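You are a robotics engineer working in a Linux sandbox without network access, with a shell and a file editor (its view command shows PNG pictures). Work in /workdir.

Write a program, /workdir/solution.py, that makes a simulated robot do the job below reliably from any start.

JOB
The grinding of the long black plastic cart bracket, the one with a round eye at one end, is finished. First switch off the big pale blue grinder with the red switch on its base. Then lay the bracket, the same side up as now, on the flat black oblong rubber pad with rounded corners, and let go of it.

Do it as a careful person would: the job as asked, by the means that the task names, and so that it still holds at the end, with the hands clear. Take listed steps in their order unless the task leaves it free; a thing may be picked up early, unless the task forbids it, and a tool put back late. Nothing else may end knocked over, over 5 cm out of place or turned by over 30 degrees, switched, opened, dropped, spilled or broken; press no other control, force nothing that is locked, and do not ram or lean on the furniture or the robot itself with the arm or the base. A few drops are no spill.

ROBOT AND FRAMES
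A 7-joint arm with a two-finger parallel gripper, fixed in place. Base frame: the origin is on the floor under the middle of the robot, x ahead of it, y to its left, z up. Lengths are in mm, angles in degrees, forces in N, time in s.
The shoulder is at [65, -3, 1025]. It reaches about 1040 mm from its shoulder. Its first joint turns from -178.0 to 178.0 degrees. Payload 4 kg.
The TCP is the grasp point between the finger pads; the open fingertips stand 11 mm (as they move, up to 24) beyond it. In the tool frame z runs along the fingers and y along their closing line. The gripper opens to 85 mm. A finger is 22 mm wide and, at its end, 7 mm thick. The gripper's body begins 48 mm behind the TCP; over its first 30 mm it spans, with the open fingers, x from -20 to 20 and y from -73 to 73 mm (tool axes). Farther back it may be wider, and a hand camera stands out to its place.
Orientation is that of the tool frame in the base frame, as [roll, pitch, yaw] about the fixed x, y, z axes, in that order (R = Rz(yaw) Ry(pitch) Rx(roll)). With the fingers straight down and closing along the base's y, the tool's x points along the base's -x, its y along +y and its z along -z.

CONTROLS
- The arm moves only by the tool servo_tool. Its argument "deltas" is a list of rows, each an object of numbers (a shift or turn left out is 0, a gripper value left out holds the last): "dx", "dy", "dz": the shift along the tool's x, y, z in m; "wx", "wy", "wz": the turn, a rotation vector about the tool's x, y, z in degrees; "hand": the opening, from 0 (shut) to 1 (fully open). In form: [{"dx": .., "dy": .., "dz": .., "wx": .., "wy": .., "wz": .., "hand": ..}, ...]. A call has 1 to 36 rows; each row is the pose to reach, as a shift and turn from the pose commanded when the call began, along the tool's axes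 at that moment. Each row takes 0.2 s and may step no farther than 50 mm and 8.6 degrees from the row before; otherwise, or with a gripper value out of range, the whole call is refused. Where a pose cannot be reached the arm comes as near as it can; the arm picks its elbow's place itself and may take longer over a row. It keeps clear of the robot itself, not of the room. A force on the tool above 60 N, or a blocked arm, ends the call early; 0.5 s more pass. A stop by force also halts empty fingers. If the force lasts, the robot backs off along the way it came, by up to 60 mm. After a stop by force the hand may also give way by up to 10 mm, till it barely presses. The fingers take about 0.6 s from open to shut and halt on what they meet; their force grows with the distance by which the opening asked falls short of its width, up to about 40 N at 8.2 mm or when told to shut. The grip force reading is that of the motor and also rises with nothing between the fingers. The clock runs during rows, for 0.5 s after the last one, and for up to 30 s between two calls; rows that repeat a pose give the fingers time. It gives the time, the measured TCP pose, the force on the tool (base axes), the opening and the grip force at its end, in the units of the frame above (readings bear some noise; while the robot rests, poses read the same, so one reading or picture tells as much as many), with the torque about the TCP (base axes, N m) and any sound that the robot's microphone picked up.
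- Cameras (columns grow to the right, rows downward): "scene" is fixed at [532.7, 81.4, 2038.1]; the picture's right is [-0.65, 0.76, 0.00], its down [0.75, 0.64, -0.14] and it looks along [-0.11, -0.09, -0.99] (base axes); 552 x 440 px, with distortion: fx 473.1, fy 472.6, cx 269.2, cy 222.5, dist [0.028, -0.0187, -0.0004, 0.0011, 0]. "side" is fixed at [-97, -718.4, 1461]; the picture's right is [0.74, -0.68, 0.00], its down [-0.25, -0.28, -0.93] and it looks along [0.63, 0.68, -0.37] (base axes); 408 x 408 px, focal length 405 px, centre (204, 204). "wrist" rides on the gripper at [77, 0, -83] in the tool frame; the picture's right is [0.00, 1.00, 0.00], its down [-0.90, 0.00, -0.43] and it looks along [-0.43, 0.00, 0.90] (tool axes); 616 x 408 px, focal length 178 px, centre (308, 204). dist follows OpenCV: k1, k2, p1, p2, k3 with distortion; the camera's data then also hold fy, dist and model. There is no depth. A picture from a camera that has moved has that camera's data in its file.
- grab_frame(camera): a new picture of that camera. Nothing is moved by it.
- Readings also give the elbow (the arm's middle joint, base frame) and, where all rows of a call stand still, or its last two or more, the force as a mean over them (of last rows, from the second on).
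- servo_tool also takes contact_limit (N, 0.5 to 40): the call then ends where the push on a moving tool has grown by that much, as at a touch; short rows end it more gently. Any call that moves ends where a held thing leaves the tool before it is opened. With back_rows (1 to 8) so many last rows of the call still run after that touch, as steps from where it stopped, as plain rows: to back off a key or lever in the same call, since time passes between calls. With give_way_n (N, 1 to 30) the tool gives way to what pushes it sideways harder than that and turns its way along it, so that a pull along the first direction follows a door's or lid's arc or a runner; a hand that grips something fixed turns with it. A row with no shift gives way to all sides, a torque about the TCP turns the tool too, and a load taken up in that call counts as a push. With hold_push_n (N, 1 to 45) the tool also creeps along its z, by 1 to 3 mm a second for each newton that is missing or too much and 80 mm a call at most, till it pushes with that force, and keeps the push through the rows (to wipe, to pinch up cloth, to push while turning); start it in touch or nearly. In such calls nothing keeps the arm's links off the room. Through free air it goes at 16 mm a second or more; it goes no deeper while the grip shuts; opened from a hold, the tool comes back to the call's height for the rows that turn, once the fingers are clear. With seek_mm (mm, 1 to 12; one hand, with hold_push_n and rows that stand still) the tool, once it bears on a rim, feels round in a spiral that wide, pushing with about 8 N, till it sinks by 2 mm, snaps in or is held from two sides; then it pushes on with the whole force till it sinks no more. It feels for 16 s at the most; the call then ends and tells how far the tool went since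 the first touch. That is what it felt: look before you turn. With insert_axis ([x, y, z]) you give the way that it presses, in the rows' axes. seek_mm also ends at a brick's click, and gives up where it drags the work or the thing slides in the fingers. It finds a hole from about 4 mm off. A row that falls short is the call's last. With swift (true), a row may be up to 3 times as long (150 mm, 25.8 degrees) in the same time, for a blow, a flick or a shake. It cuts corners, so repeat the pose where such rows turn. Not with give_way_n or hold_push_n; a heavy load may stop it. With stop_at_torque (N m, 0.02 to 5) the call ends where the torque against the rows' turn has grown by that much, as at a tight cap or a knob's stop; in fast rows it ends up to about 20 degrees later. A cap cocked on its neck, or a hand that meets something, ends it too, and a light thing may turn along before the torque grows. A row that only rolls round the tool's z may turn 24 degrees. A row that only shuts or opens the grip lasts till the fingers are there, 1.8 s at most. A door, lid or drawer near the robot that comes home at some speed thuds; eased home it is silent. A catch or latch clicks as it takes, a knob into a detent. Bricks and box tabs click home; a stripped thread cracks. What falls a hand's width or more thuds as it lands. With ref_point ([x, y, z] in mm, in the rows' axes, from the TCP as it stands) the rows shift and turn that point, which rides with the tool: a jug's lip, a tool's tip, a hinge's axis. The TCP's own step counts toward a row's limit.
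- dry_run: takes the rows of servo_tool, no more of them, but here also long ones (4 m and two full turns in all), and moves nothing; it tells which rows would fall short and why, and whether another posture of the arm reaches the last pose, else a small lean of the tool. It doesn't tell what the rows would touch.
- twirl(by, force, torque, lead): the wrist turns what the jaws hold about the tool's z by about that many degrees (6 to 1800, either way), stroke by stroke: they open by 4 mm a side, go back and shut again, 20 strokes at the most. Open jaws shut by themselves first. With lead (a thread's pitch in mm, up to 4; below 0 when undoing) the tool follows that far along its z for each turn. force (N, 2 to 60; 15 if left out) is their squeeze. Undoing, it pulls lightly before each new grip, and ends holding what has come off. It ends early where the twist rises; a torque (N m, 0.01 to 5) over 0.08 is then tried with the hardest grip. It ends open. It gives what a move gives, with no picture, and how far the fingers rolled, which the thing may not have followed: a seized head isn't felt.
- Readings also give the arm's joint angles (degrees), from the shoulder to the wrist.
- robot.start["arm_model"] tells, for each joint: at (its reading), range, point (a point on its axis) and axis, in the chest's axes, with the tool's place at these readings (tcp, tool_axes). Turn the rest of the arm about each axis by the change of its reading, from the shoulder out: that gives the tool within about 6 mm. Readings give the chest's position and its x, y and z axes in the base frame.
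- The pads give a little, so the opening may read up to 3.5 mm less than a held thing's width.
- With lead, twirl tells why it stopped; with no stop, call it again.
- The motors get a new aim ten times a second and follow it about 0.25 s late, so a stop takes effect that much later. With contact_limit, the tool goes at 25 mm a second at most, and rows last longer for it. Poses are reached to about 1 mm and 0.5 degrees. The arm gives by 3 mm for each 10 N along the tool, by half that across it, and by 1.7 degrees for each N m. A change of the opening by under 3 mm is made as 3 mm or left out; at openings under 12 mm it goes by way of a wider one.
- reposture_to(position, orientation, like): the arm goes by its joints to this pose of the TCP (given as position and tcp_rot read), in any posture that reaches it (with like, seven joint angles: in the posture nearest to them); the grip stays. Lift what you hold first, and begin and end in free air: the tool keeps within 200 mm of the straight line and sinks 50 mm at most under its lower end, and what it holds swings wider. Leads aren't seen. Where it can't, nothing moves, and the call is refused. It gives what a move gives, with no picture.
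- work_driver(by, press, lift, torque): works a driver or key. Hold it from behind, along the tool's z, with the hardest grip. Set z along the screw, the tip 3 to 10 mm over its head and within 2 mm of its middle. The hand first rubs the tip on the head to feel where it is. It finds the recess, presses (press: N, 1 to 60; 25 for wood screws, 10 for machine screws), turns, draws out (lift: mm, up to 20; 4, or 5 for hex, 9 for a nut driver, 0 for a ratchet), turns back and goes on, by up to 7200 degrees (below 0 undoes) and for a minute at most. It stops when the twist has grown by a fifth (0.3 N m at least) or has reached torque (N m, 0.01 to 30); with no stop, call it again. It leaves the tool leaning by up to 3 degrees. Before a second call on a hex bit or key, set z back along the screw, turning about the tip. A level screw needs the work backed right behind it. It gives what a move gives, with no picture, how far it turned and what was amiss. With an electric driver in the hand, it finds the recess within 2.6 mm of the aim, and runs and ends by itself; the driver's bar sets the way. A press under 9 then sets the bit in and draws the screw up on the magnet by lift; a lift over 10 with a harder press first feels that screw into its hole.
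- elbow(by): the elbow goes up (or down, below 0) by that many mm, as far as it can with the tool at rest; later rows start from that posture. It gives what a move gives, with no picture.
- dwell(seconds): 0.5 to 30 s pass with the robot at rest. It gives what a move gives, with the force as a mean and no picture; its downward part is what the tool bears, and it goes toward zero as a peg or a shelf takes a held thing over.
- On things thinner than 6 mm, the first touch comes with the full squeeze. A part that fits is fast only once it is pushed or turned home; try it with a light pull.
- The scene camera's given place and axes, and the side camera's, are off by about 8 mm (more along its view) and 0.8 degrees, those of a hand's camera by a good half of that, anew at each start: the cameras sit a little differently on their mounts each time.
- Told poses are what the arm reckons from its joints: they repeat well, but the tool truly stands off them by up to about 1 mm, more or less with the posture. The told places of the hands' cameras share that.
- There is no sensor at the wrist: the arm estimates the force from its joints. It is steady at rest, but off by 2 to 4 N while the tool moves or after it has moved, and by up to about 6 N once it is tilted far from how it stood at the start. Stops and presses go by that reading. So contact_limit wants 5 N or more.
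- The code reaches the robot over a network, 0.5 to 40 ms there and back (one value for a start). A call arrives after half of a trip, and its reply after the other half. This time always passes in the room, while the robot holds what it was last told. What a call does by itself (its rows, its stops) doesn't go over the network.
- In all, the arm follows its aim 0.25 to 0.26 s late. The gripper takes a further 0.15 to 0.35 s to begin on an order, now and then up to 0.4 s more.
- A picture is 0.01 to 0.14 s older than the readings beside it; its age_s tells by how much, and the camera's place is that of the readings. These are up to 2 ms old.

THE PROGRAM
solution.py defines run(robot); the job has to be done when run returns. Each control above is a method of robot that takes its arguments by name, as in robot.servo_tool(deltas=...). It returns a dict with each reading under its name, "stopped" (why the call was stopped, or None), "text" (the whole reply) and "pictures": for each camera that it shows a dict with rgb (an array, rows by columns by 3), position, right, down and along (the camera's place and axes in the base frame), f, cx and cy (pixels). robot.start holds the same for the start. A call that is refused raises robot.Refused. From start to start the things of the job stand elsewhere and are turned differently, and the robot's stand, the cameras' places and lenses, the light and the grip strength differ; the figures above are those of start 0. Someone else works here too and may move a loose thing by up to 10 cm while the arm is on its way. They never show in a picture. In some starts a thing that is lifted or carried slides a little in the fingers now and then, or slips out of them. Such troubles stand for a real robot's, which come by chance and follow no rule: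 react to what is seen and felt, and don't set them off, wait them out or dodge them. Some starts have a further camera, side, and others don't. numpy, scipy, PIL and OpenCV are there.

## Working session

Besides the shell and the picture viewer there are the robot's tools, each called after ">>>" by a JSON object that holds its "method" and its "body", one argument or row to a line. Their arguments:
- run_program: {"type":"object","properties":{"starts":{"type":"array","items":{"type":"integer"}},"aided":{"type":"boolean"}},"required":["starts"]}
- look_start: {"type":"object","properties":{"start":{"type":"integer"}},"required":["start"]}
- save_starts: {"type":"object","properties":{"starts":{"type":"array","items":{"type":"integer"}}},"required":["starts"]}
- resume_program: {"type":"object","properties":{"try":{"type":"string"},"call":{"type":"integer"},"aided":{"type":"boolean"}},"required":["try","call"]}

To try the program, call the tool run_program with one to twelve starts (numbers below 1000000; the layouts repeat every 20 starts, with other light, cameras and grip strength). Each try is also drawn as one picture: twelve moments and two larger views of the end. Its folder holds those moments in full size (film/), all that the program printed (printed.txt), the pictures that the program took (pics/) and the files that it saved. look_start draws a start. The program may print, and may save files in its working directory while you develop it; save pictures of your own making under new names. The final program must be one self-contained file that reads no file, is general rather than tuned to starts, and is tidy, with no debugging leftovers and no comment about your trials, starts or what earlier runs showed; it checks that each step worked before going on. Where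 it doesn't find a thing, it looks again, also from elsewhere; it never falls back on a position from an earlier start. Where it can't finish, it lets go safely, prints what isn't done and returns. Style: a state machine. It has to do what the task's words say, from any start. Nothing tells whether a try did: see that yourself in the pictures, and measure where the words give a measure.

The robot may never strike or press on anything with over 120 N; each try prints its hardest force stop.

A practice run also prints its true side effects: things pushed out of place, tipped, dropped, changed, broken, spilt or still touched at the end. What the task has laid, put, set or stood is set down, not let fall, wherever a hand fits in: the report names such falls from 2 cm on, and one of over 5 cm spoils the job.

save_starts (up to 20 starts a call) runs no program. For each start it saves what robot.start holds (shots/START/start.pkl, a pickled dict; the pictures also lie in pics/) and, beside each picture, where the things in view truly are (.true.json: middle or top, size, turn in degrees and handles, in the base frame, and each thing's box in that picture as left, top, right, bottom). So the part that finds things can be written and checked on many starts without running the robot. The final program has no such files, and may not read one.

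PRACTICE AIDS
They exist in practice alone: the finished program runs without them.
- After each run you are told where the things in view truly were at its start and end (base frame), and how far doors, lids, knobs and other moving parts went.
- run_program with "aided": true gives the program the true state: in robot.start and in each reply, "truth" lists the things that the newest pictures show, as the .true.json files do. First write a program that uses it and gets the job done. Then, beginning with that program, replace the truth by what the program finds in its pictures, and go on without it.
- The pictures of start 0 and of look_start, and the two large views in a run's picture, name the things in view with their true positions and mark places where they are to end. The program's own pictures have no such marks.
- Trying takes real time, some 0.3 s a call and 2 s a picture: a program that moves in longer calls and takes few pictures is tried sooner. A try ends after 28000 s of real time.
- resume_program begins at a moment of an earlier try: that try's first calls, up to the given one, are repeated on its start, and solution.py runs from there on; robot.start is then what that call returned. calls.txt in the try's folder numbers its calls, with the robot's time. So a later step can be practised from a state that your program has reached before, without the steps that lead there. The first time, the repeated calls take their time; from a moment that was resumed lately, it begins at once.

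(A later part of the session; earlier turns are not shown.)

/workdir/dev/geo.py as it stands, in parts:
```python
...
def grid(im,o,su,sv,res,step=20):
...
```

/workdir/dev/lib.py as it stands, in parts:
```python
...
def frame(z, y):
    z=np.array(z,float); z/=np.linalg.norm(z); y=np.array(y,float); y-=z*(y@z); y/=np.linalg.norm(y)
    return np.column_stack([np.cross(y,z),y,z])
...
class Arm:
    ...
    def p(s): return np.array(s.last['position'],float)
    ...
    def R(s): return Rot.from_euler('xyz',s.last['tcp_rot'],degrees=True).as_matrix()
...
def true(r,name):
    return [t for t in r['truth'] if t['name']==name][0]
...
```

View /workdir/pics/a.png

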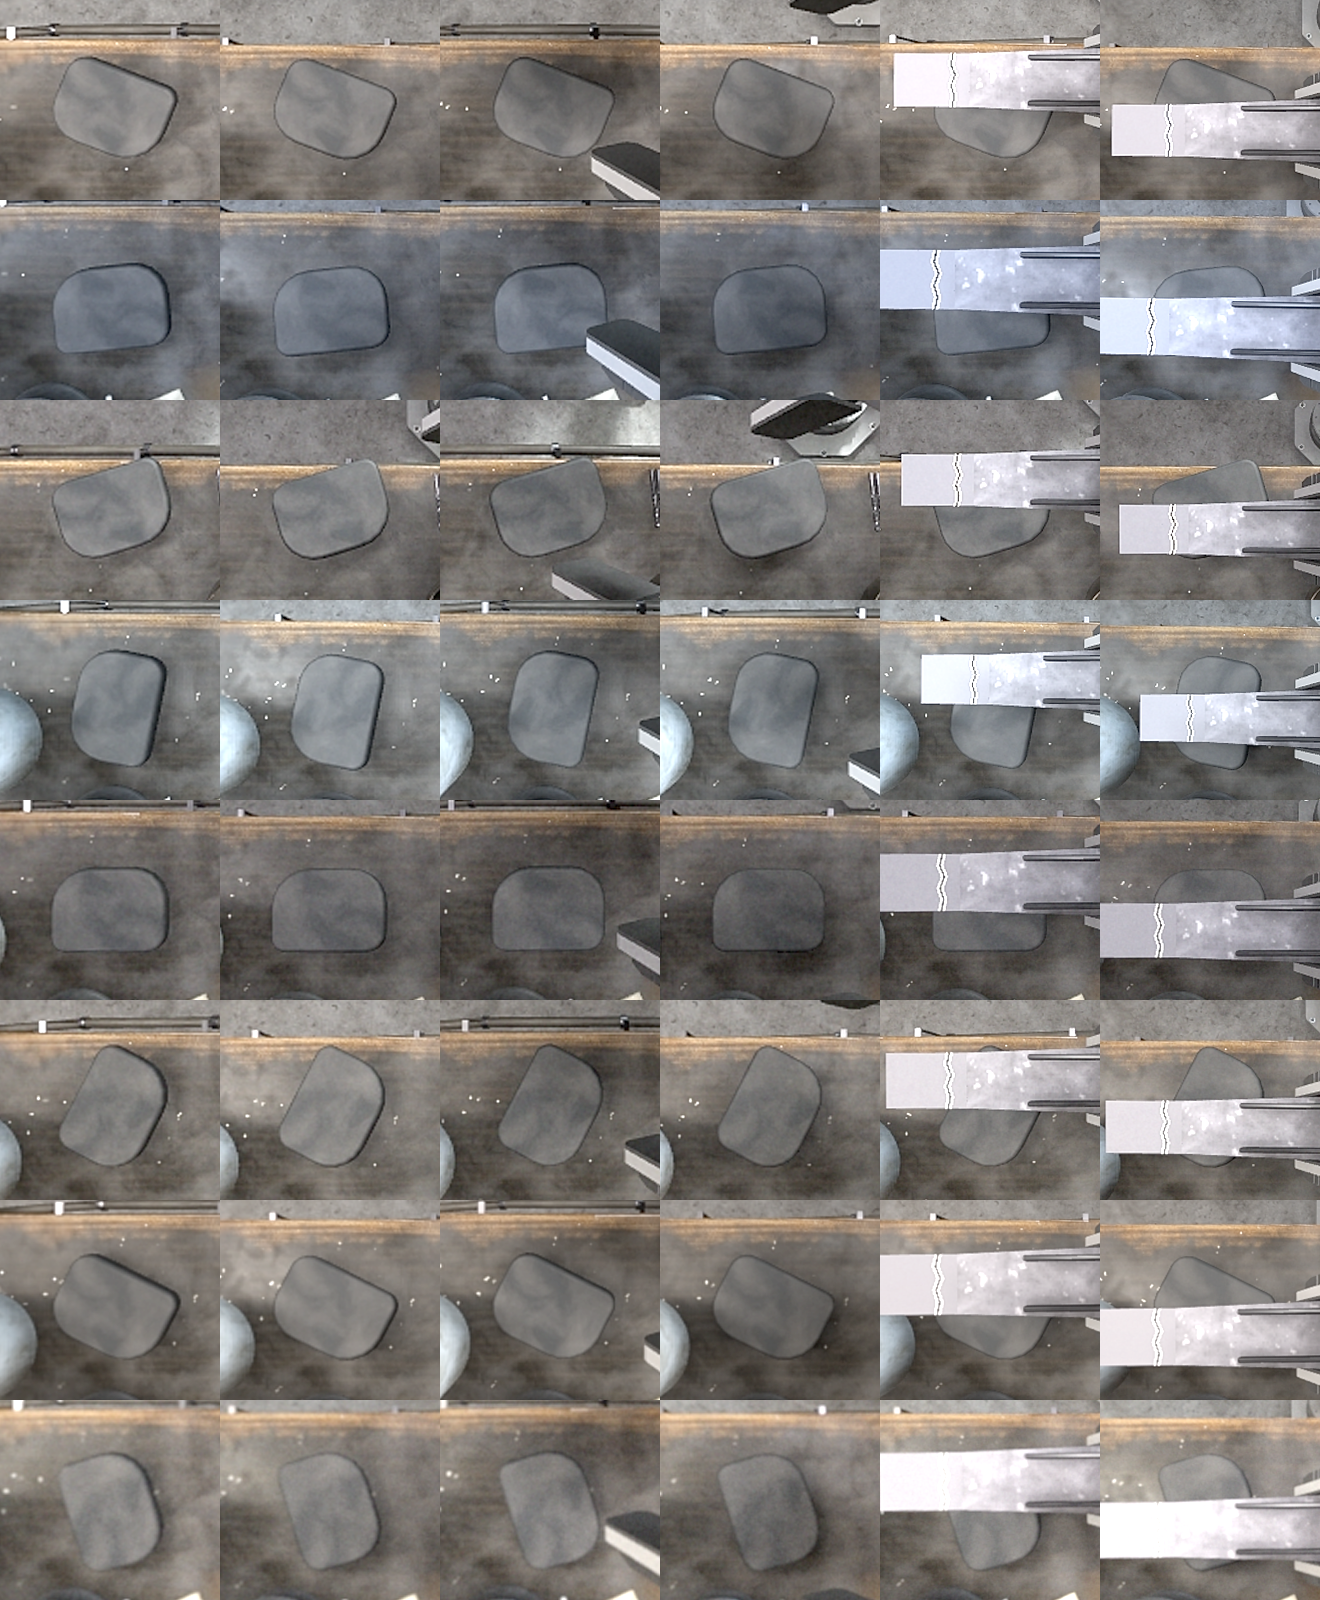

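```bash
cd /workdir; cat > dev/p1_head.py <<'E'
"""Switch the big bench grinder off, then lay the cart bracket on the rubber pad.

All measuring is done with the wrist camera, whose mount is first calibrated from a few views.
Lengths are in mm, angles in degrees, forces in N, places in the base frame unless said otherwise.
"""
from collections import namedtuple
from itertools import combinations, product

import cv2
import numpy as np
from scipy.optimize import minimize
from scipy.spatial.transform import Rotation

UP = np.array([0.0, 0.0, 1.0])

# The hand, in the tool frame.
FULL_OPENING = 85.0
CAMERA_PLACE = np.array([77.0, 0.0, -84.0])
CAMERA_AXES = np.array([[0.0, -0.9027, -0.4303], [1.0, 0.0, 0.0], [0.0, -0.4303, 0.9027]])


# ---------------------------------------------------------------- geometry

def turn(axis, degrees):
    """Rotation matrix about 'x', 'y', 'z' or a unit vector."""
    axis = np.eye(3)['xyz'.index(axis)] if isinstance(axis, str) else axis
    return Rotation.from_rotvec(np.asarray(axis) * degrees, degrees=True).as_matrix()


def wrap(degrees):
    return (degrees + 180.0) % 360.0 - 180.0


class Pose:
    """A frame: its origin p and the matrix R of its axes."""

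    def __init__(self, p, R=np.eye(3)):
        self.p, self.R = np.array(p, float), R

    def __call__(self, points):
        return self.p + np.asarray(points, float) @ self.R.T

    def __mul__(self, other):
        return Pose(self(other.p), self.R @ other.R)

    def inverse(self):
        return Pose(-self.p @ self.R, self.R.T)

    def shifted(self, by):
        return Pose(self.p + by, self.R)

    @property
    def yaw(self):
        return np.degrees(np.arctan2(self.R[1, 0], self.R[0, 0]))

    @property
    def tilt(self):
        return np.degrees(np.arccos(np.clip(self.R[2, 2], -1, 1)))


def corners(xs, ys, zs):
    return np.array(list(product(xs, ys, zs)), float)


def fingertip(opening):
    """How far the fingertips stand beyond the TCP; they advance as their links swing shut."""
    return np.sqrt(57.2 ** 2 - (opening / 2 - 4.9) ** 2) - 32.1


def hand_parts(opening):
    """Convex parts of the gripper, as corner points in the tool frame."""
    tip, gap = fingertip(opening), opening / 2
    parts = [corners((-39, 39), (-34, 34), (-80, -68)), corners((-31, 31), (-22, 22), (-60,))]
    for side in (-1, 1):
        links = [(gap, tip - 36), (gap + 16, tip - 34), (gap + 33, tip - 48), (71, -80), (8, -80)]
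        parts.append(corners((-12, 12), (side * gap, side * (gap + 9)), (tip - 38, tip)))
        parts.append(np.array([(x, side * y, z) for x in (-19, 19) for y, z in links]))
    return parts
E
cat > dev/p2_view.py <<'E'


# ---------------------------------------------------------------- pictures

class View:
    """A wrist picture with its camera's pose and a mask of what the hand doesn't hide."""

    def __init__(self, picture, tool, opening, mount=None):
        self.rgb, self.tool, self.opening = picture['rgb'], tool, opening
        self.gray = np.sqrt(self.rgb.astype(np.float32).mean(2) / 255)
        self.size = self.gray.shape[::-1]
        f = picture['f']
        self.K = np.array([[f, 0, picture['cx'] - 0.5], [0, f, picture['cy'] - 0.5], [0, 0, 1]])
        axes = Rotation.from_matrix(np.column_stack([picture[k] for k in ('right', 'down', 'along')])).as_matrix()
        self.told = Pose(tool.p + axes @ CAMERA_AXES.T @ CAMERA_PLACE, axes)
        self.remount(np.zeros(6) if mount is None else mount)
        self.free = np.zeros(self.gray.shape, np.uint8)
        self.free[2:-2, 2:-2] = 1
        self.hide([tool(part) for part in hand_parts(opening)], 16 if mount is None else 3)

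    def remount(self, mount):
        """Correct the told camera pose by a shift and a rotation vector along its own axes."""
        self.camera = self.told * Pose(mount[:3], Rotation.from_rotvec(mount[3:], degrees=True).as_matrix())

    def hide(self, parts, margin):
        for part in parts:
            hull = cv2.convexHull(np.round(np.clip(self.project(part), -1e4, 1e4)).astype(np.int32))
            cv2.fillConvexPoly(self.free, hull, 0)
            cv2.polylines(self.free, [hull], True, 0, 2 * margin)

    def project(self, points):
        seen = (np.asarray(points, float) - self.camera.p) @ self.camera.R @ self.K.T
        return seen[..., :2] / np.maximum(seen[..., 2:], 1e-2)

    def ray(self, pixels):
        pixels = np.asarray(pixels, float)
        way = np.concatenate([pixels, np.ones_like(pixels[..., :1])], -1) @ np.linalg.inv(self.K).T @ self.camera.R.T
        return way / np.linalg.norm(way, axis=-1, keepdims=True)

    def on_level(self, pixels, z):
        way = self.ray(pixels)
        return self.camera.p + way * (z - self.camera.p[2]) / way[..., 2:]

    def from_above(self, image, grid, z):
        """An image of this view as it falls on the grid at height z, and where that is valid."""
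        axes = np.column_stack([(grid.step, 0, 0), (0, grid.step, 0), np.append(grid.origin, z) - self.camera.p])
        warp = self.K @ self.camera.R.T @ axes
        u, v = np.meshgrid(np.arange(grid.size[0]), np.arange(grid.size[1]))
        ahead = warp[2, 0] * u + warp[2, 1] * v + warp[2, 2] > 1
        free = cv2.warpPerspective(self.free, warp, grid.size, flags=cv2.WARP_INVERSE_MAP)
        flat = cv2.warpPerspective(image, warp, grid.size, flags=cv2.INTER_LINEAR | cv2.WARP_INVERSE_MAP)
        return flat, cv2.erode(free * ahead, np.ones((3, 3))).astype(np.float32)


class Grid:
    """A level raster over the box round some points."""

    def __init__(self, points, margin, step=2.0):
        points = np.atleast_2d(points)[:, :2]
        self.origin, self.step = points.min(0) - margin, step
        self.size = tuple(int(n) for n in (np.ptp(points, axis=0) + 2 * margin) / step + 1)

    def place(self, column, row):
        return self.origin + self.step * np.stack([column, row], -1)


def blur(image, sigma):
    return cv2.GaussianBlur(image, (0, 0), sigma)


def triangulate(views, pixels):
    """The point nearest to the pixels' rays, and its largest miss in pixels."""
    across = [np.eye(3) - np.outer(way, way) for way in (v.ray(q) for v, q in zip(views, pixels))]
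    point = np.linalg.lstsq(sum(across), sum(a @ v.camera.p for a, v in zip(across, views)), rcond=None)[0]
    return point, max(np.linalg.norm(v.project(point) - q) for v, q in zip(views, pixels))


# ---------------------------------------------------------------- the camera's mount

def follow(first, other, pixels):
    """Track pixels into another view, after undoing the camera's turn between the two."""
    def texture(gray):
        detail = blur(gray, 0.8) - blur(gray, 6)
        return np.clip(128 + 50 * detail / np.sqrt(blur(detail ** 2, 6) + 4e-4), 0, 255).astype(np.uint8)

    warp = other.K @ other.camera.R.T @ first.camera.R @ np.linalg.inv(first.K)
    turned = cv2.warpPerspective(other.gray, warp, first.size, flags=cv2.INTER_CUBIC | cv2.WARP_INVERSE_MAP,
                                 borderMode=cv2.BORDER_REPLICATE)
    free = cv2.erode(cv2.warpPerspective(other.free, warp, first.size, flags=cv2.WARP_INVERSE_MAP), np.ones((13, 13)))
    a, b = texture(first.gray), texture(turned)
    options = dict(winSize=(13, 13), maxLevel=3, criteria=(3, 40, 0.005))
    there, found, _ = cv2.calcOpticalFlowPyrLK(a, b, pixels, None, **options)
    back, returned, _ = cv2.calcOpticalFlowPyrLK(b, a, there, None, **options)
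    u, v = np.clip(np.round(there), 0, np.array(first.size) - 1).astype(int).T
    good = (found[:, 0] & returned[:, 0] & free[v, u] > 0) & (np.linalg.norm(back - pixels, axis=1) < 0.4)
    return cv2.perspectiveTransform(there[None], warp)[0], good


def calibrate(views):
    """Bundle adjustment of the mount from views shifted and turned from the first; None if it stays unsure."""
    first, others = views[0], views[1:]
    pixels = cv2.goodFeaturesToTrack(blur(first.gray, 1), 500, 0.004, 6, blockSize=7,
                                     mask=cv2.erode(first.free, np.ones((11, 11))))
    if pixels is None:
        return None
    seen, good = map(np.array, zip(*(follow(first, view, pixels[:, 0]) for view in others)))
    shifted = np.array([np.linalg.norm(view.told.p - first.told.p) > 20 for view in others])
    kept = good[shifted].any(0) & (good.sum(0) > 1)
    if kept.sum() < 30:
        return None
    pixels, seen, good = pixels[kept, 0], seen[:, kept], good[:, kept]

    def misses(mount, nearness):
        for view in views:
            view.remount(mount)
        points = first.camera.p + first.ray(pixels) * 1000 / nearness[:, None]
        return np.array([view.project(points) for view in others]) - seen

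    mount, nearness, prior = np.zeros(6), np.full(len(pixels), 2.0), np.array([8, 8, 8, 1, 1, 1.0]) ** -2
    for step in range(40):
        miss, spread, depths_only = misses(mount, nearness), max(0.3, 3 * 0.8 ** step), step < 3
        weight = good * (shifted[:, None] if depths_only else 1 / (spread ** 2 + (miss ** 2).sum(2)))
        by_depth = (misses(mount, nearness + 1e-3) - miss) / 1e-3
        by_mount = np.stack([(misses(mount + d, nearness) - miss) / 1e-3 for d in np.eye(6) * 1e-3], -1)
        own = np.einsum('vp,vpk,vpk->p', weight, by_depth, by_depth) + 1e-3
        mixed = np.einsum('vp,vpk,vpki->pi', weight, by_depth, by_mount)
        pull = np.einsum('vp,vpk,vpk->p', weight, by_depth, miss)
        normal = (np.einsum('vp,vpki,vpkj->ij', weight, by_mount, by_mount) + np.diag(prior)
                  - mixed.T @ (mixed / own[:, None]))
        slope = np.einsum('vp,vpki,vpk->i', weight, by_mount, miss) + prior * mount - mixed.T @ (pull / own)
        change = np.zeros(6) if depths_only else -np.linalg.solve(normal, slope)
        mount, nearness = mount + change, np.clip(nearness - (pull + mixed @ change) / own, 0.05, 15)
    miss = np.linalg.norm(misses(mount, nearness), axis=2)
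    sure = np.median(miss[good]) < 0.8 and np.sqrt(np.diag(np.linalg.inv(normal)))[:3].max() < 1.0
    return mount if sure and np.abs(mount[:3]).max() < 25 else None
E
cat > dev/p3_switch.py <<'E'


# ---------------------------------------------------------------- the grinder and its switch

Spot = namedtuple('Spot', 'middle pixels')
RedThing = namedtuple('RedThing', 'place area spots')


def red_spots(view):
    rgb = blur(view.rgb.astype(np.float32), 0.7)
    means = rgb[view.free > 0].mean(0)
    rgb *= means.mean() / means
    redness = (rgb[..., 0] - rgb[..., 1:].max(2)) / (rgb[..., 0] + 25)
    redness[rgb[..., 1] > 0.3 * rgb[..., 0] + rgb[..., 2]] = 0
    mask = cv2.morphologyEx(((redness > 0.25) * view.free).astype(np.uint8), cv2.MORPH_CLOSE, np.ones((3, 3)))
    count, labels, stats, middles = cv2.connectedComponentsWithStats(mask)
    return [Spot(middles[i], np.argwhere(labels == i)[:, ::-1]) for i in range(1, count) if stats[i, 4] >= 8]


def red_things(first, second):
    """Red patches that both views show, with their places and their areas across the line of sight."""
    things = []
    for spots in product(red_spots(first), red_spots(second)):
        place, miss = triangulate((first, second), [spot.middle for spot in spots])
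        areas = []
        for view, spot in zip((first, second), spots):
            seen = view.camera.inverse()(place)
            areas.append(len(spot.pixels) * seen[2] ** 3 / np.linalg.norm(seen) / view.K[0, 0] ** 2)
        if miss < 2.5 and min(areas) > 0.45 * max(areas):
            things.append(RedThing(place, np.mean(areas), spots))
    return things


def pale_blue_share(view, place):
    """The share of pale blue paint round a place."""
    across = view.camera.R[:, :2] @ np.mgrid[-75:76:5, -75:76:5].reshape(2, -1)
    u, v = np.clip(np.round(view.project(place + across.T)), 0, np.array(view.size) - 1).astype(int).T
    scene = view.rgb[view.free > 0].astype(float)
    paint = view.rgb[v, u][view.free[v, u] > 0] / scene.mean(0)
    return np.sum((paint.mean(1) > 1.3) & (paint[:, 2] > 1.02 * paint[:, 0])) / max(len(paint), 300)
E
cat > dev/mk.py <<'E'
import sys,os,glob,pickle,types
import numpy as np, cv2
def build():
    return ''.join(open(f).read() for f in sorted(glob.glob('/workdir/dev/p[0-9]_*.py')))
S=types.ModuleType('S'); exec(compile(build(),'S','exec'),S.__dict__)
def load(run,n): return pickle.load(open(f'/workdir/runs/{run}/{n}.pkl','rb'))
def view(run,n,m=None):
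    d=load(run,n); return S.View(d['pic'],S.Pose(d['p'],d['R']),d['w'],m)
def mount(run):
    f=f'/workdir/runs/{run}/mount2.pkl'
    if not os.path.exists(f):
        m=S.calibrate([view(run,n) for n in ['c0','c1','c3','c5']])
        if m is None: print('calib fail',run); m=np.load(f'/workdir/runs/{run}/mount.npy')
        pickle.dump(m,open(f,'wb'))
    return pickle.load(open(f,'rb'))
def views(run,names): return [view(run,n,mount(run)) for n in names]
def tr(run,n,name):
    return [t for t in load(run,n)['truth'] if t['name']==name][0]
RUNS=[f'005_start{s}' for s in [2,3,4,5,6,7,8,10]]
def swtrue(run):
    import json
    s=int(run.split('start')[1])%20
    return np.array([t for t in json.load(open(f'/workdir/shots/{s}/pics/000_scene.true.json'))['things'] if t['name']=='big grinder switch'][0]['centre'])
np.set_printoptions(suppress=True,precision=2,linewidth=200)
E
cat > dev/t1.py <<'E'
from mk import *
for run in RUNS+['003_start0','003_start9','004_start1']:
    a,b=view(run,'s0'),view(run,'s1'); sw=swtrue(run)
    print(run,mount(run))
    for t in S.red_things(a,b):
        if t.place[2]>700 and t.place[0]<1000: print('   ',(t.place-sw).round(),round(t.area),round(S.pale_blue_share(a,t.place),2),round(S.pale_blue_share(b,t.place),2),end=';')
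    print()
    for names in (['w0','w1'],['x0','x1'],['c0','c1']):
        if run[:3]=='003' and names[0]=='x0': continue
        V=views(run,names)
        print('     ',names,[((t.place-sw).round(1),round(t.area)) for t in S.red_things(*V) if np.linalg.norm(t.place-sw)<40],end='')
    print()
ims=[]
for run,n in [('005_start4','p1'),('005_start8','p1'),('005_start4','g3'),('005_start8','b4')]:
    v=views(run,[n])[0]; im=((v.rgb[:,:,::-1]/255.)**0.6*255).astype(np.uint8).copy()
    cs,_=cv2.findContours(v.free,cv2.RETR_LIST,cv2.CHAIN_APPROX_NONE); cv2.drawContours(im,cs,-1,(0,255,0),1); ims.append(im[200:])
cv2.imwrite('/workdir/pics/a.png',np.vstack([np.hstack(ims[:2]),np.hstack(ims[2:])]))
E
cd dev; python3 t1.py
```

```text
005_start2 [-1.04  2.14  0.24 -0.3   0.28  0.14]
    [ -9. 521. -28.] 633 0.02 0.01;    [-3. -1.  0.] 402 0.69 0.66;    [ 12. 540.  69.] 690 0.18 0.17;    [ 15.  21. 107.] 2110 0.7 0.7;    [ 335. -693.   15.] 226 0.29 0.41;
      ['w0', 'w1'] [(array([6.4, 0.3, 2.9]), 459)]      ['x0', 'x1'] [(array([ 1.2, -0.4, -8.1]), 490)]      ['c0', 'c1'] [(array([5.3, 0.1, 2.2]), 418)]
005_start3 [ 0.83  1.51  9.17  0.49 -0.1  -0.28]
    [-16. 525. -10.] 551 0.01 0.0;    [-3.  1. 10.] 413 0.46 0.45;    [ -2. 534.  91.] 601 0.17 0.16;    [87. 23. 94.] 2484 0.41 0.39;    [-354.  -17.  238.] 1 0.13 0.24;
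      ['w0', 'w1'] [(array([3.8, 0.1, 4.1]), 452)]      ['x0', 'x1'] [(array([-1.5, -0.6, -8.1]), 445)]      ['c0', 'c1'] [(array([1.6, 0.4, 3.9]), 403)]
005_start4 [ 0.63  1.43 -7.84 -0.04  0.06  0.08]
    [ -1. 522. -27.] 585 0.01 0.0;    [ 9. -0. -4.] 355 0.85 0.86;    [ 22. 544.  70.] 607 0.19 0.18;    [ 22.  22. 108.] 2110 0.81 0.82;    [ 376. -723.    4.] 370 0.16 0.3;    [ 297. -563.  105.] 135 0.22 0.33;
      ['w0', 'w1'] [(array([1.5, 1. , 2.4]), 300)]      ['x0', 'x1'] [(array([ 0.6,  0.9, -8.9]), 454)]      ['c0', 'c1'] [(array([ 6.8,  0.2, -1.4]), 314)]
calib fail 005_start5
005_start5 [-2.85  2.01  6.86 -0.1  -0.11  0.17]
    [ -5. 531. -25.] 595 0.01 0.01;    [-2.  3.  2.] 385 0.69 0.63;    [ 14. 548.  75.] 647 0.18 0.19;    [ 15.  25. 110.] 1942 0.66 0.69;    [ 282. -586.   98.] 137 0.25 0.25;
      ['w0', 'w1'] [(array([12.5,  0.3,  0.2]), 455)]      ['x0', 'x1'] [(array([  6.1,  -0. , -10.9]), 460)]      ['c0', 'c1'] [(array([ 8.2, -0.3,  1. ]), 394)]
005_start6 [ 1.35 -1.3   1.46  0.18  0.19  0.23]
    [ -6. 521. -23.] 568 0.02 0.01;    [-4. -3.  7.] 317 0.88 0.86;    [ 14. 539.  77.] 589 0.19 0.16;    [ 14.  19. 116.] 2027 0.82 0.82;    [ 361. -719.   20.] 342 0.17 0.26;    [-196.   99.  239.] 38 0.17 0.39;
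      ['w0', 'w1'] [(array([-2.4,  0.1,  3.1]), 242)]      ['x0', 'x1'] [(array([-0.1, -0.2, -8. ]), 442)]      ['c0', 'c1'] [(array([-0.3, -0.5,  2.1]), 277)]
005_start7 [ 0.63  0.46 -3.18 -0.16  0.42  0.15]
    [  4. 532. -35.] 642 0.01 0.0;    [-343.   64.  210.] 6 0.17 0.29;    [ 29. 554.  64.] 732 0.17 0.17;    [ 16.  21. 109.] 1797 0.86 0.88;    [ 273. -584.  103.] 134 0.14 0.16;
      ['w0', 'w1'] [(array([-1. ,  1.7,  0.6]), 225)]      ['x0', 'x1'] [(array([-0.8,  1.8, -9.1]), 439)]      ['c0', 'c1'] [(array([ 4.1,  0.1, -1.6]), 225)]
005_start8 [ 2.47  0.57 12.18  0.46  0.05  0.05]
    [-22. 516. -13.] 551 0.02 0.02;    [-7. -3.  8.] 393 0.82 0.84;    [ -3. 534.  85.] 602 0.19 0.24;    [119.  18.  78.] 2706 0.8 0.85;    [ 341. -703.   28.] 269 0.26 0.4;    [ 264. -542.  116.] 93 0.12 0.34;
      ['w0', 'w1'] [(array([4.3, 0.6, 2.1]), 377)]      ['x0', 'x1'] [(array([-1. ,  0.4, -7.9]), 448)]      ['c0', 'c1'] [(array([2.2, 0.1, 1.8]), 372)]
005_start10 [-0.99  0.75 -0.81  0.57 -0.2  -0.9 ]
    [-10. 519. -10.] 536 0.04 0.03;    [0. 1. 6.] 491 0.49 0.48;    [ 12. 538.  86.] 510 0.22 0.2;    [103.  21.  82.] 2475 0.45 0.49;    [ 280. -593.  100.] 107 0.24 0.16;
      ['w0', 'w1'] [(array([ 6.2, -0.9,  3.5]), 512)]      ['x0', 'x1'] [(array([-2. , -0.7, -6.1]), 503)]      ['c0', 'c1'] [(array([ 0.7, -0.9,  3.3]), 451)]
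003_start0 [ 2.69 -2.95  7.97  0.6   0.16  0.48]
    [-11. 520. -16.] 474 0.07 0.04;    [ 6. -5.  7.] 277 0.82 0.77;    [ 13. 542.  83.] 595 0.26 0.26;    [89. 14. 97.] 2406 0.86 0.86;    [ 351. -711.   29.] 384 0.05 0.08;    [-357.  -19.  237.] 1 0.26 0.15;
      ['w0', 'w1'] [(array([-0.2,  0.5,  1.9]), 274)]      ['c0', 'c1'] [(array([-0.5, -0.6,  0.4]), 264)]
003_start9 [ 4.84  0.21 -4.56 -0.11  0.05 -0.16]
    [ -2. 524. -28.] 510 0.07 0.08;    [ 5. -5. -2.] 424 0.39 0.47;    [ 19. 540.  72.] 578 0.2 0.25;    [ 20.  17. 108.] 1955 0.52 0.52;    [ 303. -578.  101.] 83 0.07 0.22;
      ['w0', 'w1'] [(array([5.3, 1. , 2. ]), 412)]      ['c0', 'c1'] [(array([ 6.6, -0.2, -0.1]), 402)]
004_start1 [ 4.6  -1.12 -1.58  0.39 -0.03  0.11]
    [ -8. 511. -16.] 627 0.0 0.0;    [ 4. -4.  5.] 387 0.69 0.71;    [ 62. 612.  52.] 593 0.2 0.22;    [ 48.  17. 101.] 2163 0.65 0.7;    [ 339. -690.   26.] 217 0.2 0.31;    [ 299. -592.  110.] 103 0.22 0.23;
      ['w0', 'w1'] [(array([6.4, 0.6, 2. ]), 435)]      ['x0', 'x1'] [(array([ 0.8,  0. , -8.5]), 476)]      ['c0', 'c1'] [(array([ 3.4, -0.3,  1.6]), 396)]
```

View /workdir/pics/a.png

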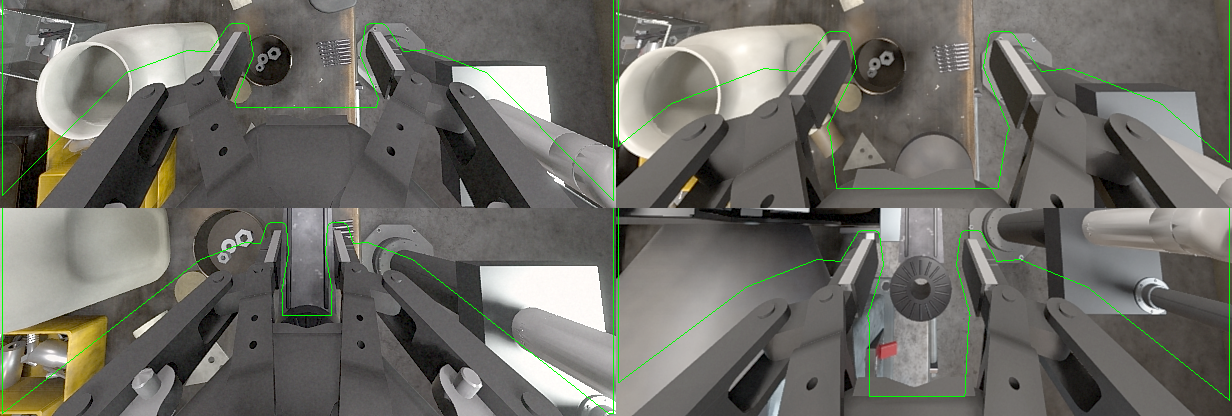

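```bash
cd /workdir; ls; ls dev; cat dev/p1_head.py dev/p2_view.py dev/p3_switch.py dev/mk.py
```

```text
dev
pics
runs
shots
solution.py
start0
summ.py
cal.py
data.py
ex1.py
ex2.py
ex3.py
ex4.py
geo.py
lg.py
lib.py
mk.py
mont.py
p1_head.py
p2_view.py
p3_switch.py
t1.py
"""Switch the big bench grinder off, then lay the cart bracket on the rubber pad.

All measuring is done with the wrist camera, whose mount is first calibrated from a few views.
Lengths are in mm, angles in degrees, forces in N, places in the base frame unless said otherwise.
"""
from collections import namedtuple
from itertools import combinations, product

import cv2
import numpy as np
from scipy.optimize import minimize
from scipy.spatial.transform import Rotation

UP = np.array([0.0, 0.0, 1.0])

# The hand, in the tool frame.
FULL_OPENING = 85.0
CAMERA_PLACE = np.array([77.0, 0.0, -84.0])
CAMERA_AXES = np.array([[0.0, -0.9027, -0.4303], [1.0, 0.0, 0.0], [0.0, -0.4303, 0.9027]])


# ---------------------------------------------------------------- geometry

def turn(axis, degrees):
    """Rotation matrix about 'x', 'y', 'z' or a unit vector."""
    axis = np.eye(3)['xyz'.index(axis)] if isinstance(axis, str) else axis
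    return Rotation.from_rotvec(np.asarray(axis) * degrees, degrees=True).as_matrix()


def wrap(degrees):
    return (degrees + 180.0) % 360.0 - 180.0


class Pose:
    """A frame: its origin p and the matrix R of its axes."""

    def __init__(self, p, R=np.eye(3)):
        self.p, self.R = np.array(p, float), R

    def __call__(self, points):
        return self.p + np.asarray(points, float) @ self.R.T

    def __mul__(self, other):
        return Pose(self(other.p), self.R @ other.R)

    def inverse(self):
        return Pose(-self.p @ self.R, self.R.T)

    def shifted(self, by):
        return Pose(self.p + by, self.R)

    @property
    def yaw(self):
        return np.degrees(np.arctan2(self.R[1, 0], self.R[0, 0]))

    @property
    def tilt(self):
        return np.degrees(np.arccos(np.clip(self.R[2, 2], -1, 1)))


def corners(xs, ys, zs):
    return np.array(list(product(xs, ys, zs)), float)


def fingertip(opening):
    """How far the fingertips stand beyond the TCP; they advance as their links swing shut."""
    return np.sqrt(57.2 ** 2 - (opening / 2 - 4.9) ** 2) - 32.1


def hand_parts(opening):
    """Convex parts of the gripper, as corner points in the tool frame."""
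    tip, gap = fingertip(opening), opening / 2
    parts = [corners((-39, 39), (-34, 34), (-80, -68)), corners((-31, 31), (-22, 22), (-60,))]
    for side in (-1, 1):
        links = [(gap, tip - 36), (gap + 16, tip - 34), (gap + 33, tip - 48), (71, -80), (8, -80)]
        parts.append(corners((-12, 12), (side * gap, side * (gap + 9)), (tip - 38, tip)))
        parts.append(np.array([(x, side * y, z) for x in (-19, 19) for y, z in links]))
    return parts


# ---------------------------------------------------------------- pictures

class View:
    """A wrist picture with its camera's pose and a mask of what the hand doesn't hide."""

    def __init__(self, picture, tool, opening, mount=None):
        self.rgb, self.tool, self.opening = picture['rgb'], tool, opening
        self.gray = np.sqrt(self.rgb.astype(np.float32).mean(2) / 255)
        self.size = self.gray.shape[::-1]
        f = picture['f']
        self.K = np.array([[f, 0, picture['cx'] - 0.5], [0, f, picture['cy'] - 0.5], [0, 0, 1]])
        axes = Rotation.from_matrix(np.column_stack([picture[k] for k in ('right', 'down', 'along')])).as_matrix()
        self.told = Pose(tool.p + axes @ CAMERA_AXES.T @ CAMERA_PLACE, axes)
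        self.remount(np.zeros(6) if mount is None else mount)
        self.free = np.zeros(self.gray.shape, np.uint8)
        self.free[2:-2, 2:-2] = 1
        self.hide([tool(part) for part in hand_parts(opening)], 16 if mount is None else 3)

    def remount(self, mount):
        """Correct the told camera pose by a shift and a rotation vector along its own axes."""
        self.camera = self.told * Pose(mount[:3], Rotation.from_rotvec(mount[3:], degrees=True).as_matrix())

    def hide(self, parts, margin):
        for part in parts:
            hull = cv2.convexHull(np.round(np.clip(self.project(part), -1e4, 1e4)).astype(np.int32))
            cv2.fillConvexPoly(self.free, hull, 0)
            cv2.polylines(self.free, [hull], True, 0, 2 * margin)

    def project(self, points):
        seen = (np.asarray(points, float) - self.camera.p) @ self.camera.R @ self.K.T
        return seen[..., :2] / np.maximum(seen[..., 2:], 1e-2)

    def ray(self, pixels):
        pixels = np.asarray(pixels, float)
        way = np.concatenate([pixels, np.ones_like(pixels[..., :1])], -1) @ np.linalg.inv(self.K).T @ self.camera.R.T
        return way / np.linalg.norm(way, axis=-1, keepdims=True)

    def on_level(self, pixels, z):
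        way = self.ray(pixels)
        return self.camera.p + way * (z - self.camera.p[2]) / way[..., 2:]

    def from_above(self, image, grid, z):
        """An image of this view as it falls on the grid at height z, and where that is valid."""
        axes = np.column_stack([(grid.step, 0, 0), (0, grid.step, 0), np.append(grid.origin, z) - self.camera.p])
        warp = self.K @ self.camera.R.T @ axes
        u, v = np.meshgrid(np.arange(grid.size[0]), np.arange(grid.size[1]))
        ahead = warp[2, 0] * u + warp[2, 1] * v + warp[2, 2] > 1
        free = cv2.warpPerspective(self.free, warp, grid.size, flags=cv2.WARP_INVERSE_MAP)
        flat = cv2.warpPerspective(image, warp, grid.size, flags=cv2.INTER_LINEAR | cv2.WARP_INVERSE_MAP)
        return flat, cv2.erode(free * ahead, np.ones((3, 3))).astype(np.float32)


class Grid:
    """A level raster over the box round some points."""

    def __init__(self, points, margin, step=2.0):
        points = np.atleast_2d(points)[:, :2]
        self.origin, self.step = points.min(0) - margin, step
        self.size = tuple(int(n) for n in (np.ptp(points, axis=0) + 2 * margin) / step + 1)

    def place(self, column, row):
        return self.origin + self.step * np.stack([column, row], -1)


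def blur(image, sigma):
    return cv2.GaussianBlur(image, (0, 0), sigma)


def triangulate(views, pixels):
    """The point nearest to the pixels' rays, and its largest miss in pixels."""
    across = [np.eye(3) - np.outer(way, way) for way in (v.ray(q) for v, q in zip(views, pixels))]
    point = np.linalg.lstsq(sum(across), sum(a @ v.camera.p for a, v in zip(across, views)), rcond=None)[0]
    return point, max(np.linalg.norm(v.project(point) - q) for v, q in zip(views, pixels))


# ---------------------------------------------------------------- the camera's mount

def follow(first, other, pixels):
    """Track pixels into another view, after undoing the camera's turn between the two."""
    def texture(gray):
        detail = blur(gray, 0.8) - blur(gray, 6)
        return np.clip(128 + 50 * detail / np.sqrt(blur(detail ** 2, 6) + 4e-4), 0, 255).astype(np.uint8)

    warp = other.K @ other.camera.R.T @ first.camera.R @ np.linalg.inv(first.K)
    turned = cv2.warpPerspective(other.gray, warp, first.size, flags=cv2.INTER_CUBIC | cv2.WARP_INVERSE_MAP,
                                 borderMode=cv2.BORDER_REPLICATE)
    free = cv2.erode(cv2.warpPerspective(other.free, warp, first.size, flags=cv2.WARP_INVERSE_MAP), np.ones((13, 13)))
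    a, b = texture(first.gray), texture(turned)
    options = dict(winSize=(13, 13), maxLevel=3, criteria=(3, 40, 0.005))
    there, found, _ = cv2.calcOpticalFlowPyrLK(a, b, pixels, None, **options)
    back, returned, _ = cv2.calcOpticalFlowPyrLK(b, a, there, None, **options)
    u, v = np.clip(np.round(there), 0, np.array(first.size) - 1).astype(int).T
    good = (found[:, 0] & returned[:, 0] & free[v, u] > 0) & (np.linalg.norm(back - pixels, axis=1) < 0.4)
    return cv2.perspectiveTransform(there[None], warp)[0], good


def calibrate(views):
    """Bundle adjustment of the mount from views shifted and turned from the first; None if it stays unsure."""
    first, others = views[0], views[1:]
    pixels = cv2.goodFeaturesToTrack(blur(first.gray, 1), 500, 0.004, 6, blockSize=7,
                                     mask=cv2.erode(first.free, np.ones((11, 11))))
    if pixels is None:
        return None
    seen, good = map(np.array, zip(*(follow(first, view, pixels[:, 0]) for view in others)))
    shifted = np.array([np.linalg.norm(view.told.p - first.told.p) > 20 for view in others])
    kept = good[shifted].any(0) & (good.sum(0) > 1)
    if kept.sum() < 30:
        return None
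    pixels, seen, good = pixels[kept, 0], seen[:, kept], good[:, kept]

    def misses(mount, nearness):
        for view in views:
            view.remount(mount)
        points = first.camera.p + first.ray(pixels) * 1000 / nearness[:, None]
        return np.array([view.project(points) for view in others]) - seen

    mount, nearness, prior = np.zeros(6), np.full(len(pixels), 2.0), np.array([8, 8, 8, 1, 1, 1.0]) ** -2
    for step in range(40):
        miss, spread, depths_only = misses(mount, nearness), max(0.3, 3 * 0.8 ** step), step < 3
        weight = good * (shifted[:, None] if depths_only else 1 / (spread ** 2 + (miss ** 2).sum(2)))
        by_depth = (misses(mount, nearness + 1e-3) - miss) / 1e-3
        by_mount = np.stack([(misses(mount + d, nearness) - miss) / 1e-3 for d in np.eye(6) * 1e-3], -1)
        own = np.einsum('vp,vpk,vpk->p', weight, by_depth, by_depth) + 1e-3
        mixed = np.einsum('vp,vpk,vpki->pi', weight, by_depth, by_mount)
        pull = np.einsum('vp,vpk,vpk->p', weight, by_depth, miss)
        normal = (np.einsum('vp,vpki,vpkj->ij', weight, by_mount, by_mount) + np.diag(prior)
                  - mixed.T @ (mixed / own[:, None]))
        slope = np.einsum('vp,vpki,vpk->i', weight, by_mount, miss) + prior * mount - mixed.T @ (pull / own)
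        change = np.zeros(6) if depths_only else -np.linalg.solve(normal, slope)
        mount, nearness = mount + change, np.clip(nearness - (pull + mixed @ change) / own, 0.05, 15)
    miss = np.linalg.norm(misses(mount, nearness), axis=2)
    sure = np.median(miss[good]) < 0.8 and np.sqrt(np.diag(np.linalg.inv(normal)))[:3].max() < 1.0
    return mount if sure and np.abs(mount[:3]).max() < 25 else None


# ---------------------------------------------------------------- the grinder and its switch

Spot = namedtuple('Spot', 'middle pixels')
RedThing = namedtuple('RedThing', 'place area spots')


def red_spots(view):
    rgb = blur(view.rgb.astype(np.float32), 0.7)
    means = rgb[view.free > 0].mean(0)
    rgb *= means.mean() / means
    redness = (rgb[..., 0] - rgb[..., 1:].max(2)) / (rgb[..., 0] + 25)
    redness[rgb[..., 1] > 0.3 * rgb[..., 0] + rgb[..., 2]] = 0
    mask = cv2.morphologyEx(((redness > 0.25) * view.free).astype(np.uint8), cv2.MORPH_CLOSE, np.ones((3, 3)))
    count, labels, stats, middles = cv2.connectedComponentsWithStats(mask)
    return [Spot(middles[i], np.argwhere(labels == i)[:, ::-1]) for i in range(1, count) if stats[i, 4] >= 8]


def red_things(first, second):
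    """Red patches that both views show, with their places and their areas across the line of sight."""
    things = []
    for spots in product(red_spots(first), red_spots(second)):
        place, miss = triangulate((first, second), [spot.middle for spot in spots])
        areas = []
        for view, spot in zip((first, second), spots):
            seen = view.camera.inverse()(place)
            areas.append(len(spot.pixels) * seen[2] ** 3 / np.linalg.norm(seen) / view.K[0, 0] ** 2)
        if miss < 2.5 and min(areas) > 0.45 * max(areas):
            things.append(RedThing(place, np.mean(areas), spots))
    return things


def pale_blue_share(view, place):
    """The share of pale blue paint round a place."""
    across = view.camera.R[:, :2] @ np.mgrid[-75:76:5, -75:76:5].reshape(2, -1)
    u, v = np.clip(np.round(view.project(place + across.T)), 0, np.array(view.size) - 1).astype(int).T
    scene = view.rgb[view.free > 0].astype(float)
    paint = view.rgb[v, u][view.free[v, u] > 0] / scene.mean(0)
    return np.sum((paint.mean(1) > 1.3) & (paint[:, 2] > 1.02 * paint[:, 0])) / max(len(paint), 300)
import sys,os,glob,pickle,types
import numpy as np, cv2
def build():
    return ''.join(open(f).read() for f in sorted(glob.glob('/workdir/dev/p[0-9]_*.py')))
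S=types.ModuleType('S'); exec(compile(build(),'S','exec'),S.__dict__)
def load(run,n): return pickle.load(open(f'/workdir/runs/{run}/{n}.pkl','rb'))
def view(run,n,m=None):
    d=load(run,n); return S.View(d['pic'],S.Pose(d['p'],d['R']),d['w'],m)
def mount(run):
    f=f'/workdir/runs/{run}/mount2.pkl'
    if not os.path.exists(f):
        m=S.calibrate([view(run,n) for n in ['c0','c1','c3','c5']])
        if m is None: print('calib fail',run); m=np.load(f'/workdir/runs/{run}/mount.npy')
        pickle.dump(m,open(f,'wb'))
    return pickle.load(open(f,'rb'))
def views(run,names): return [view(run,n,mount(run)) for n in names]
def tr(run,n,name):
    return [t for t in load(run,n)['truth'] if t['name']==name][0]
RUNS=[f'005_start{s}' for s in [2,3,4,5,6,7,8,10]]
def swtrue(run):
    import json
    s=int(run.split('start')[1])%20
    return np.array([t for t in json.load(open(f'/workdir/shots/{s}/pics/000_scene.true.json'))['things'] if t['name']=='big grinder switch'][0]['centre'])
np.set_printoptions(suppress=True,precision=2,linewidth=200)
```

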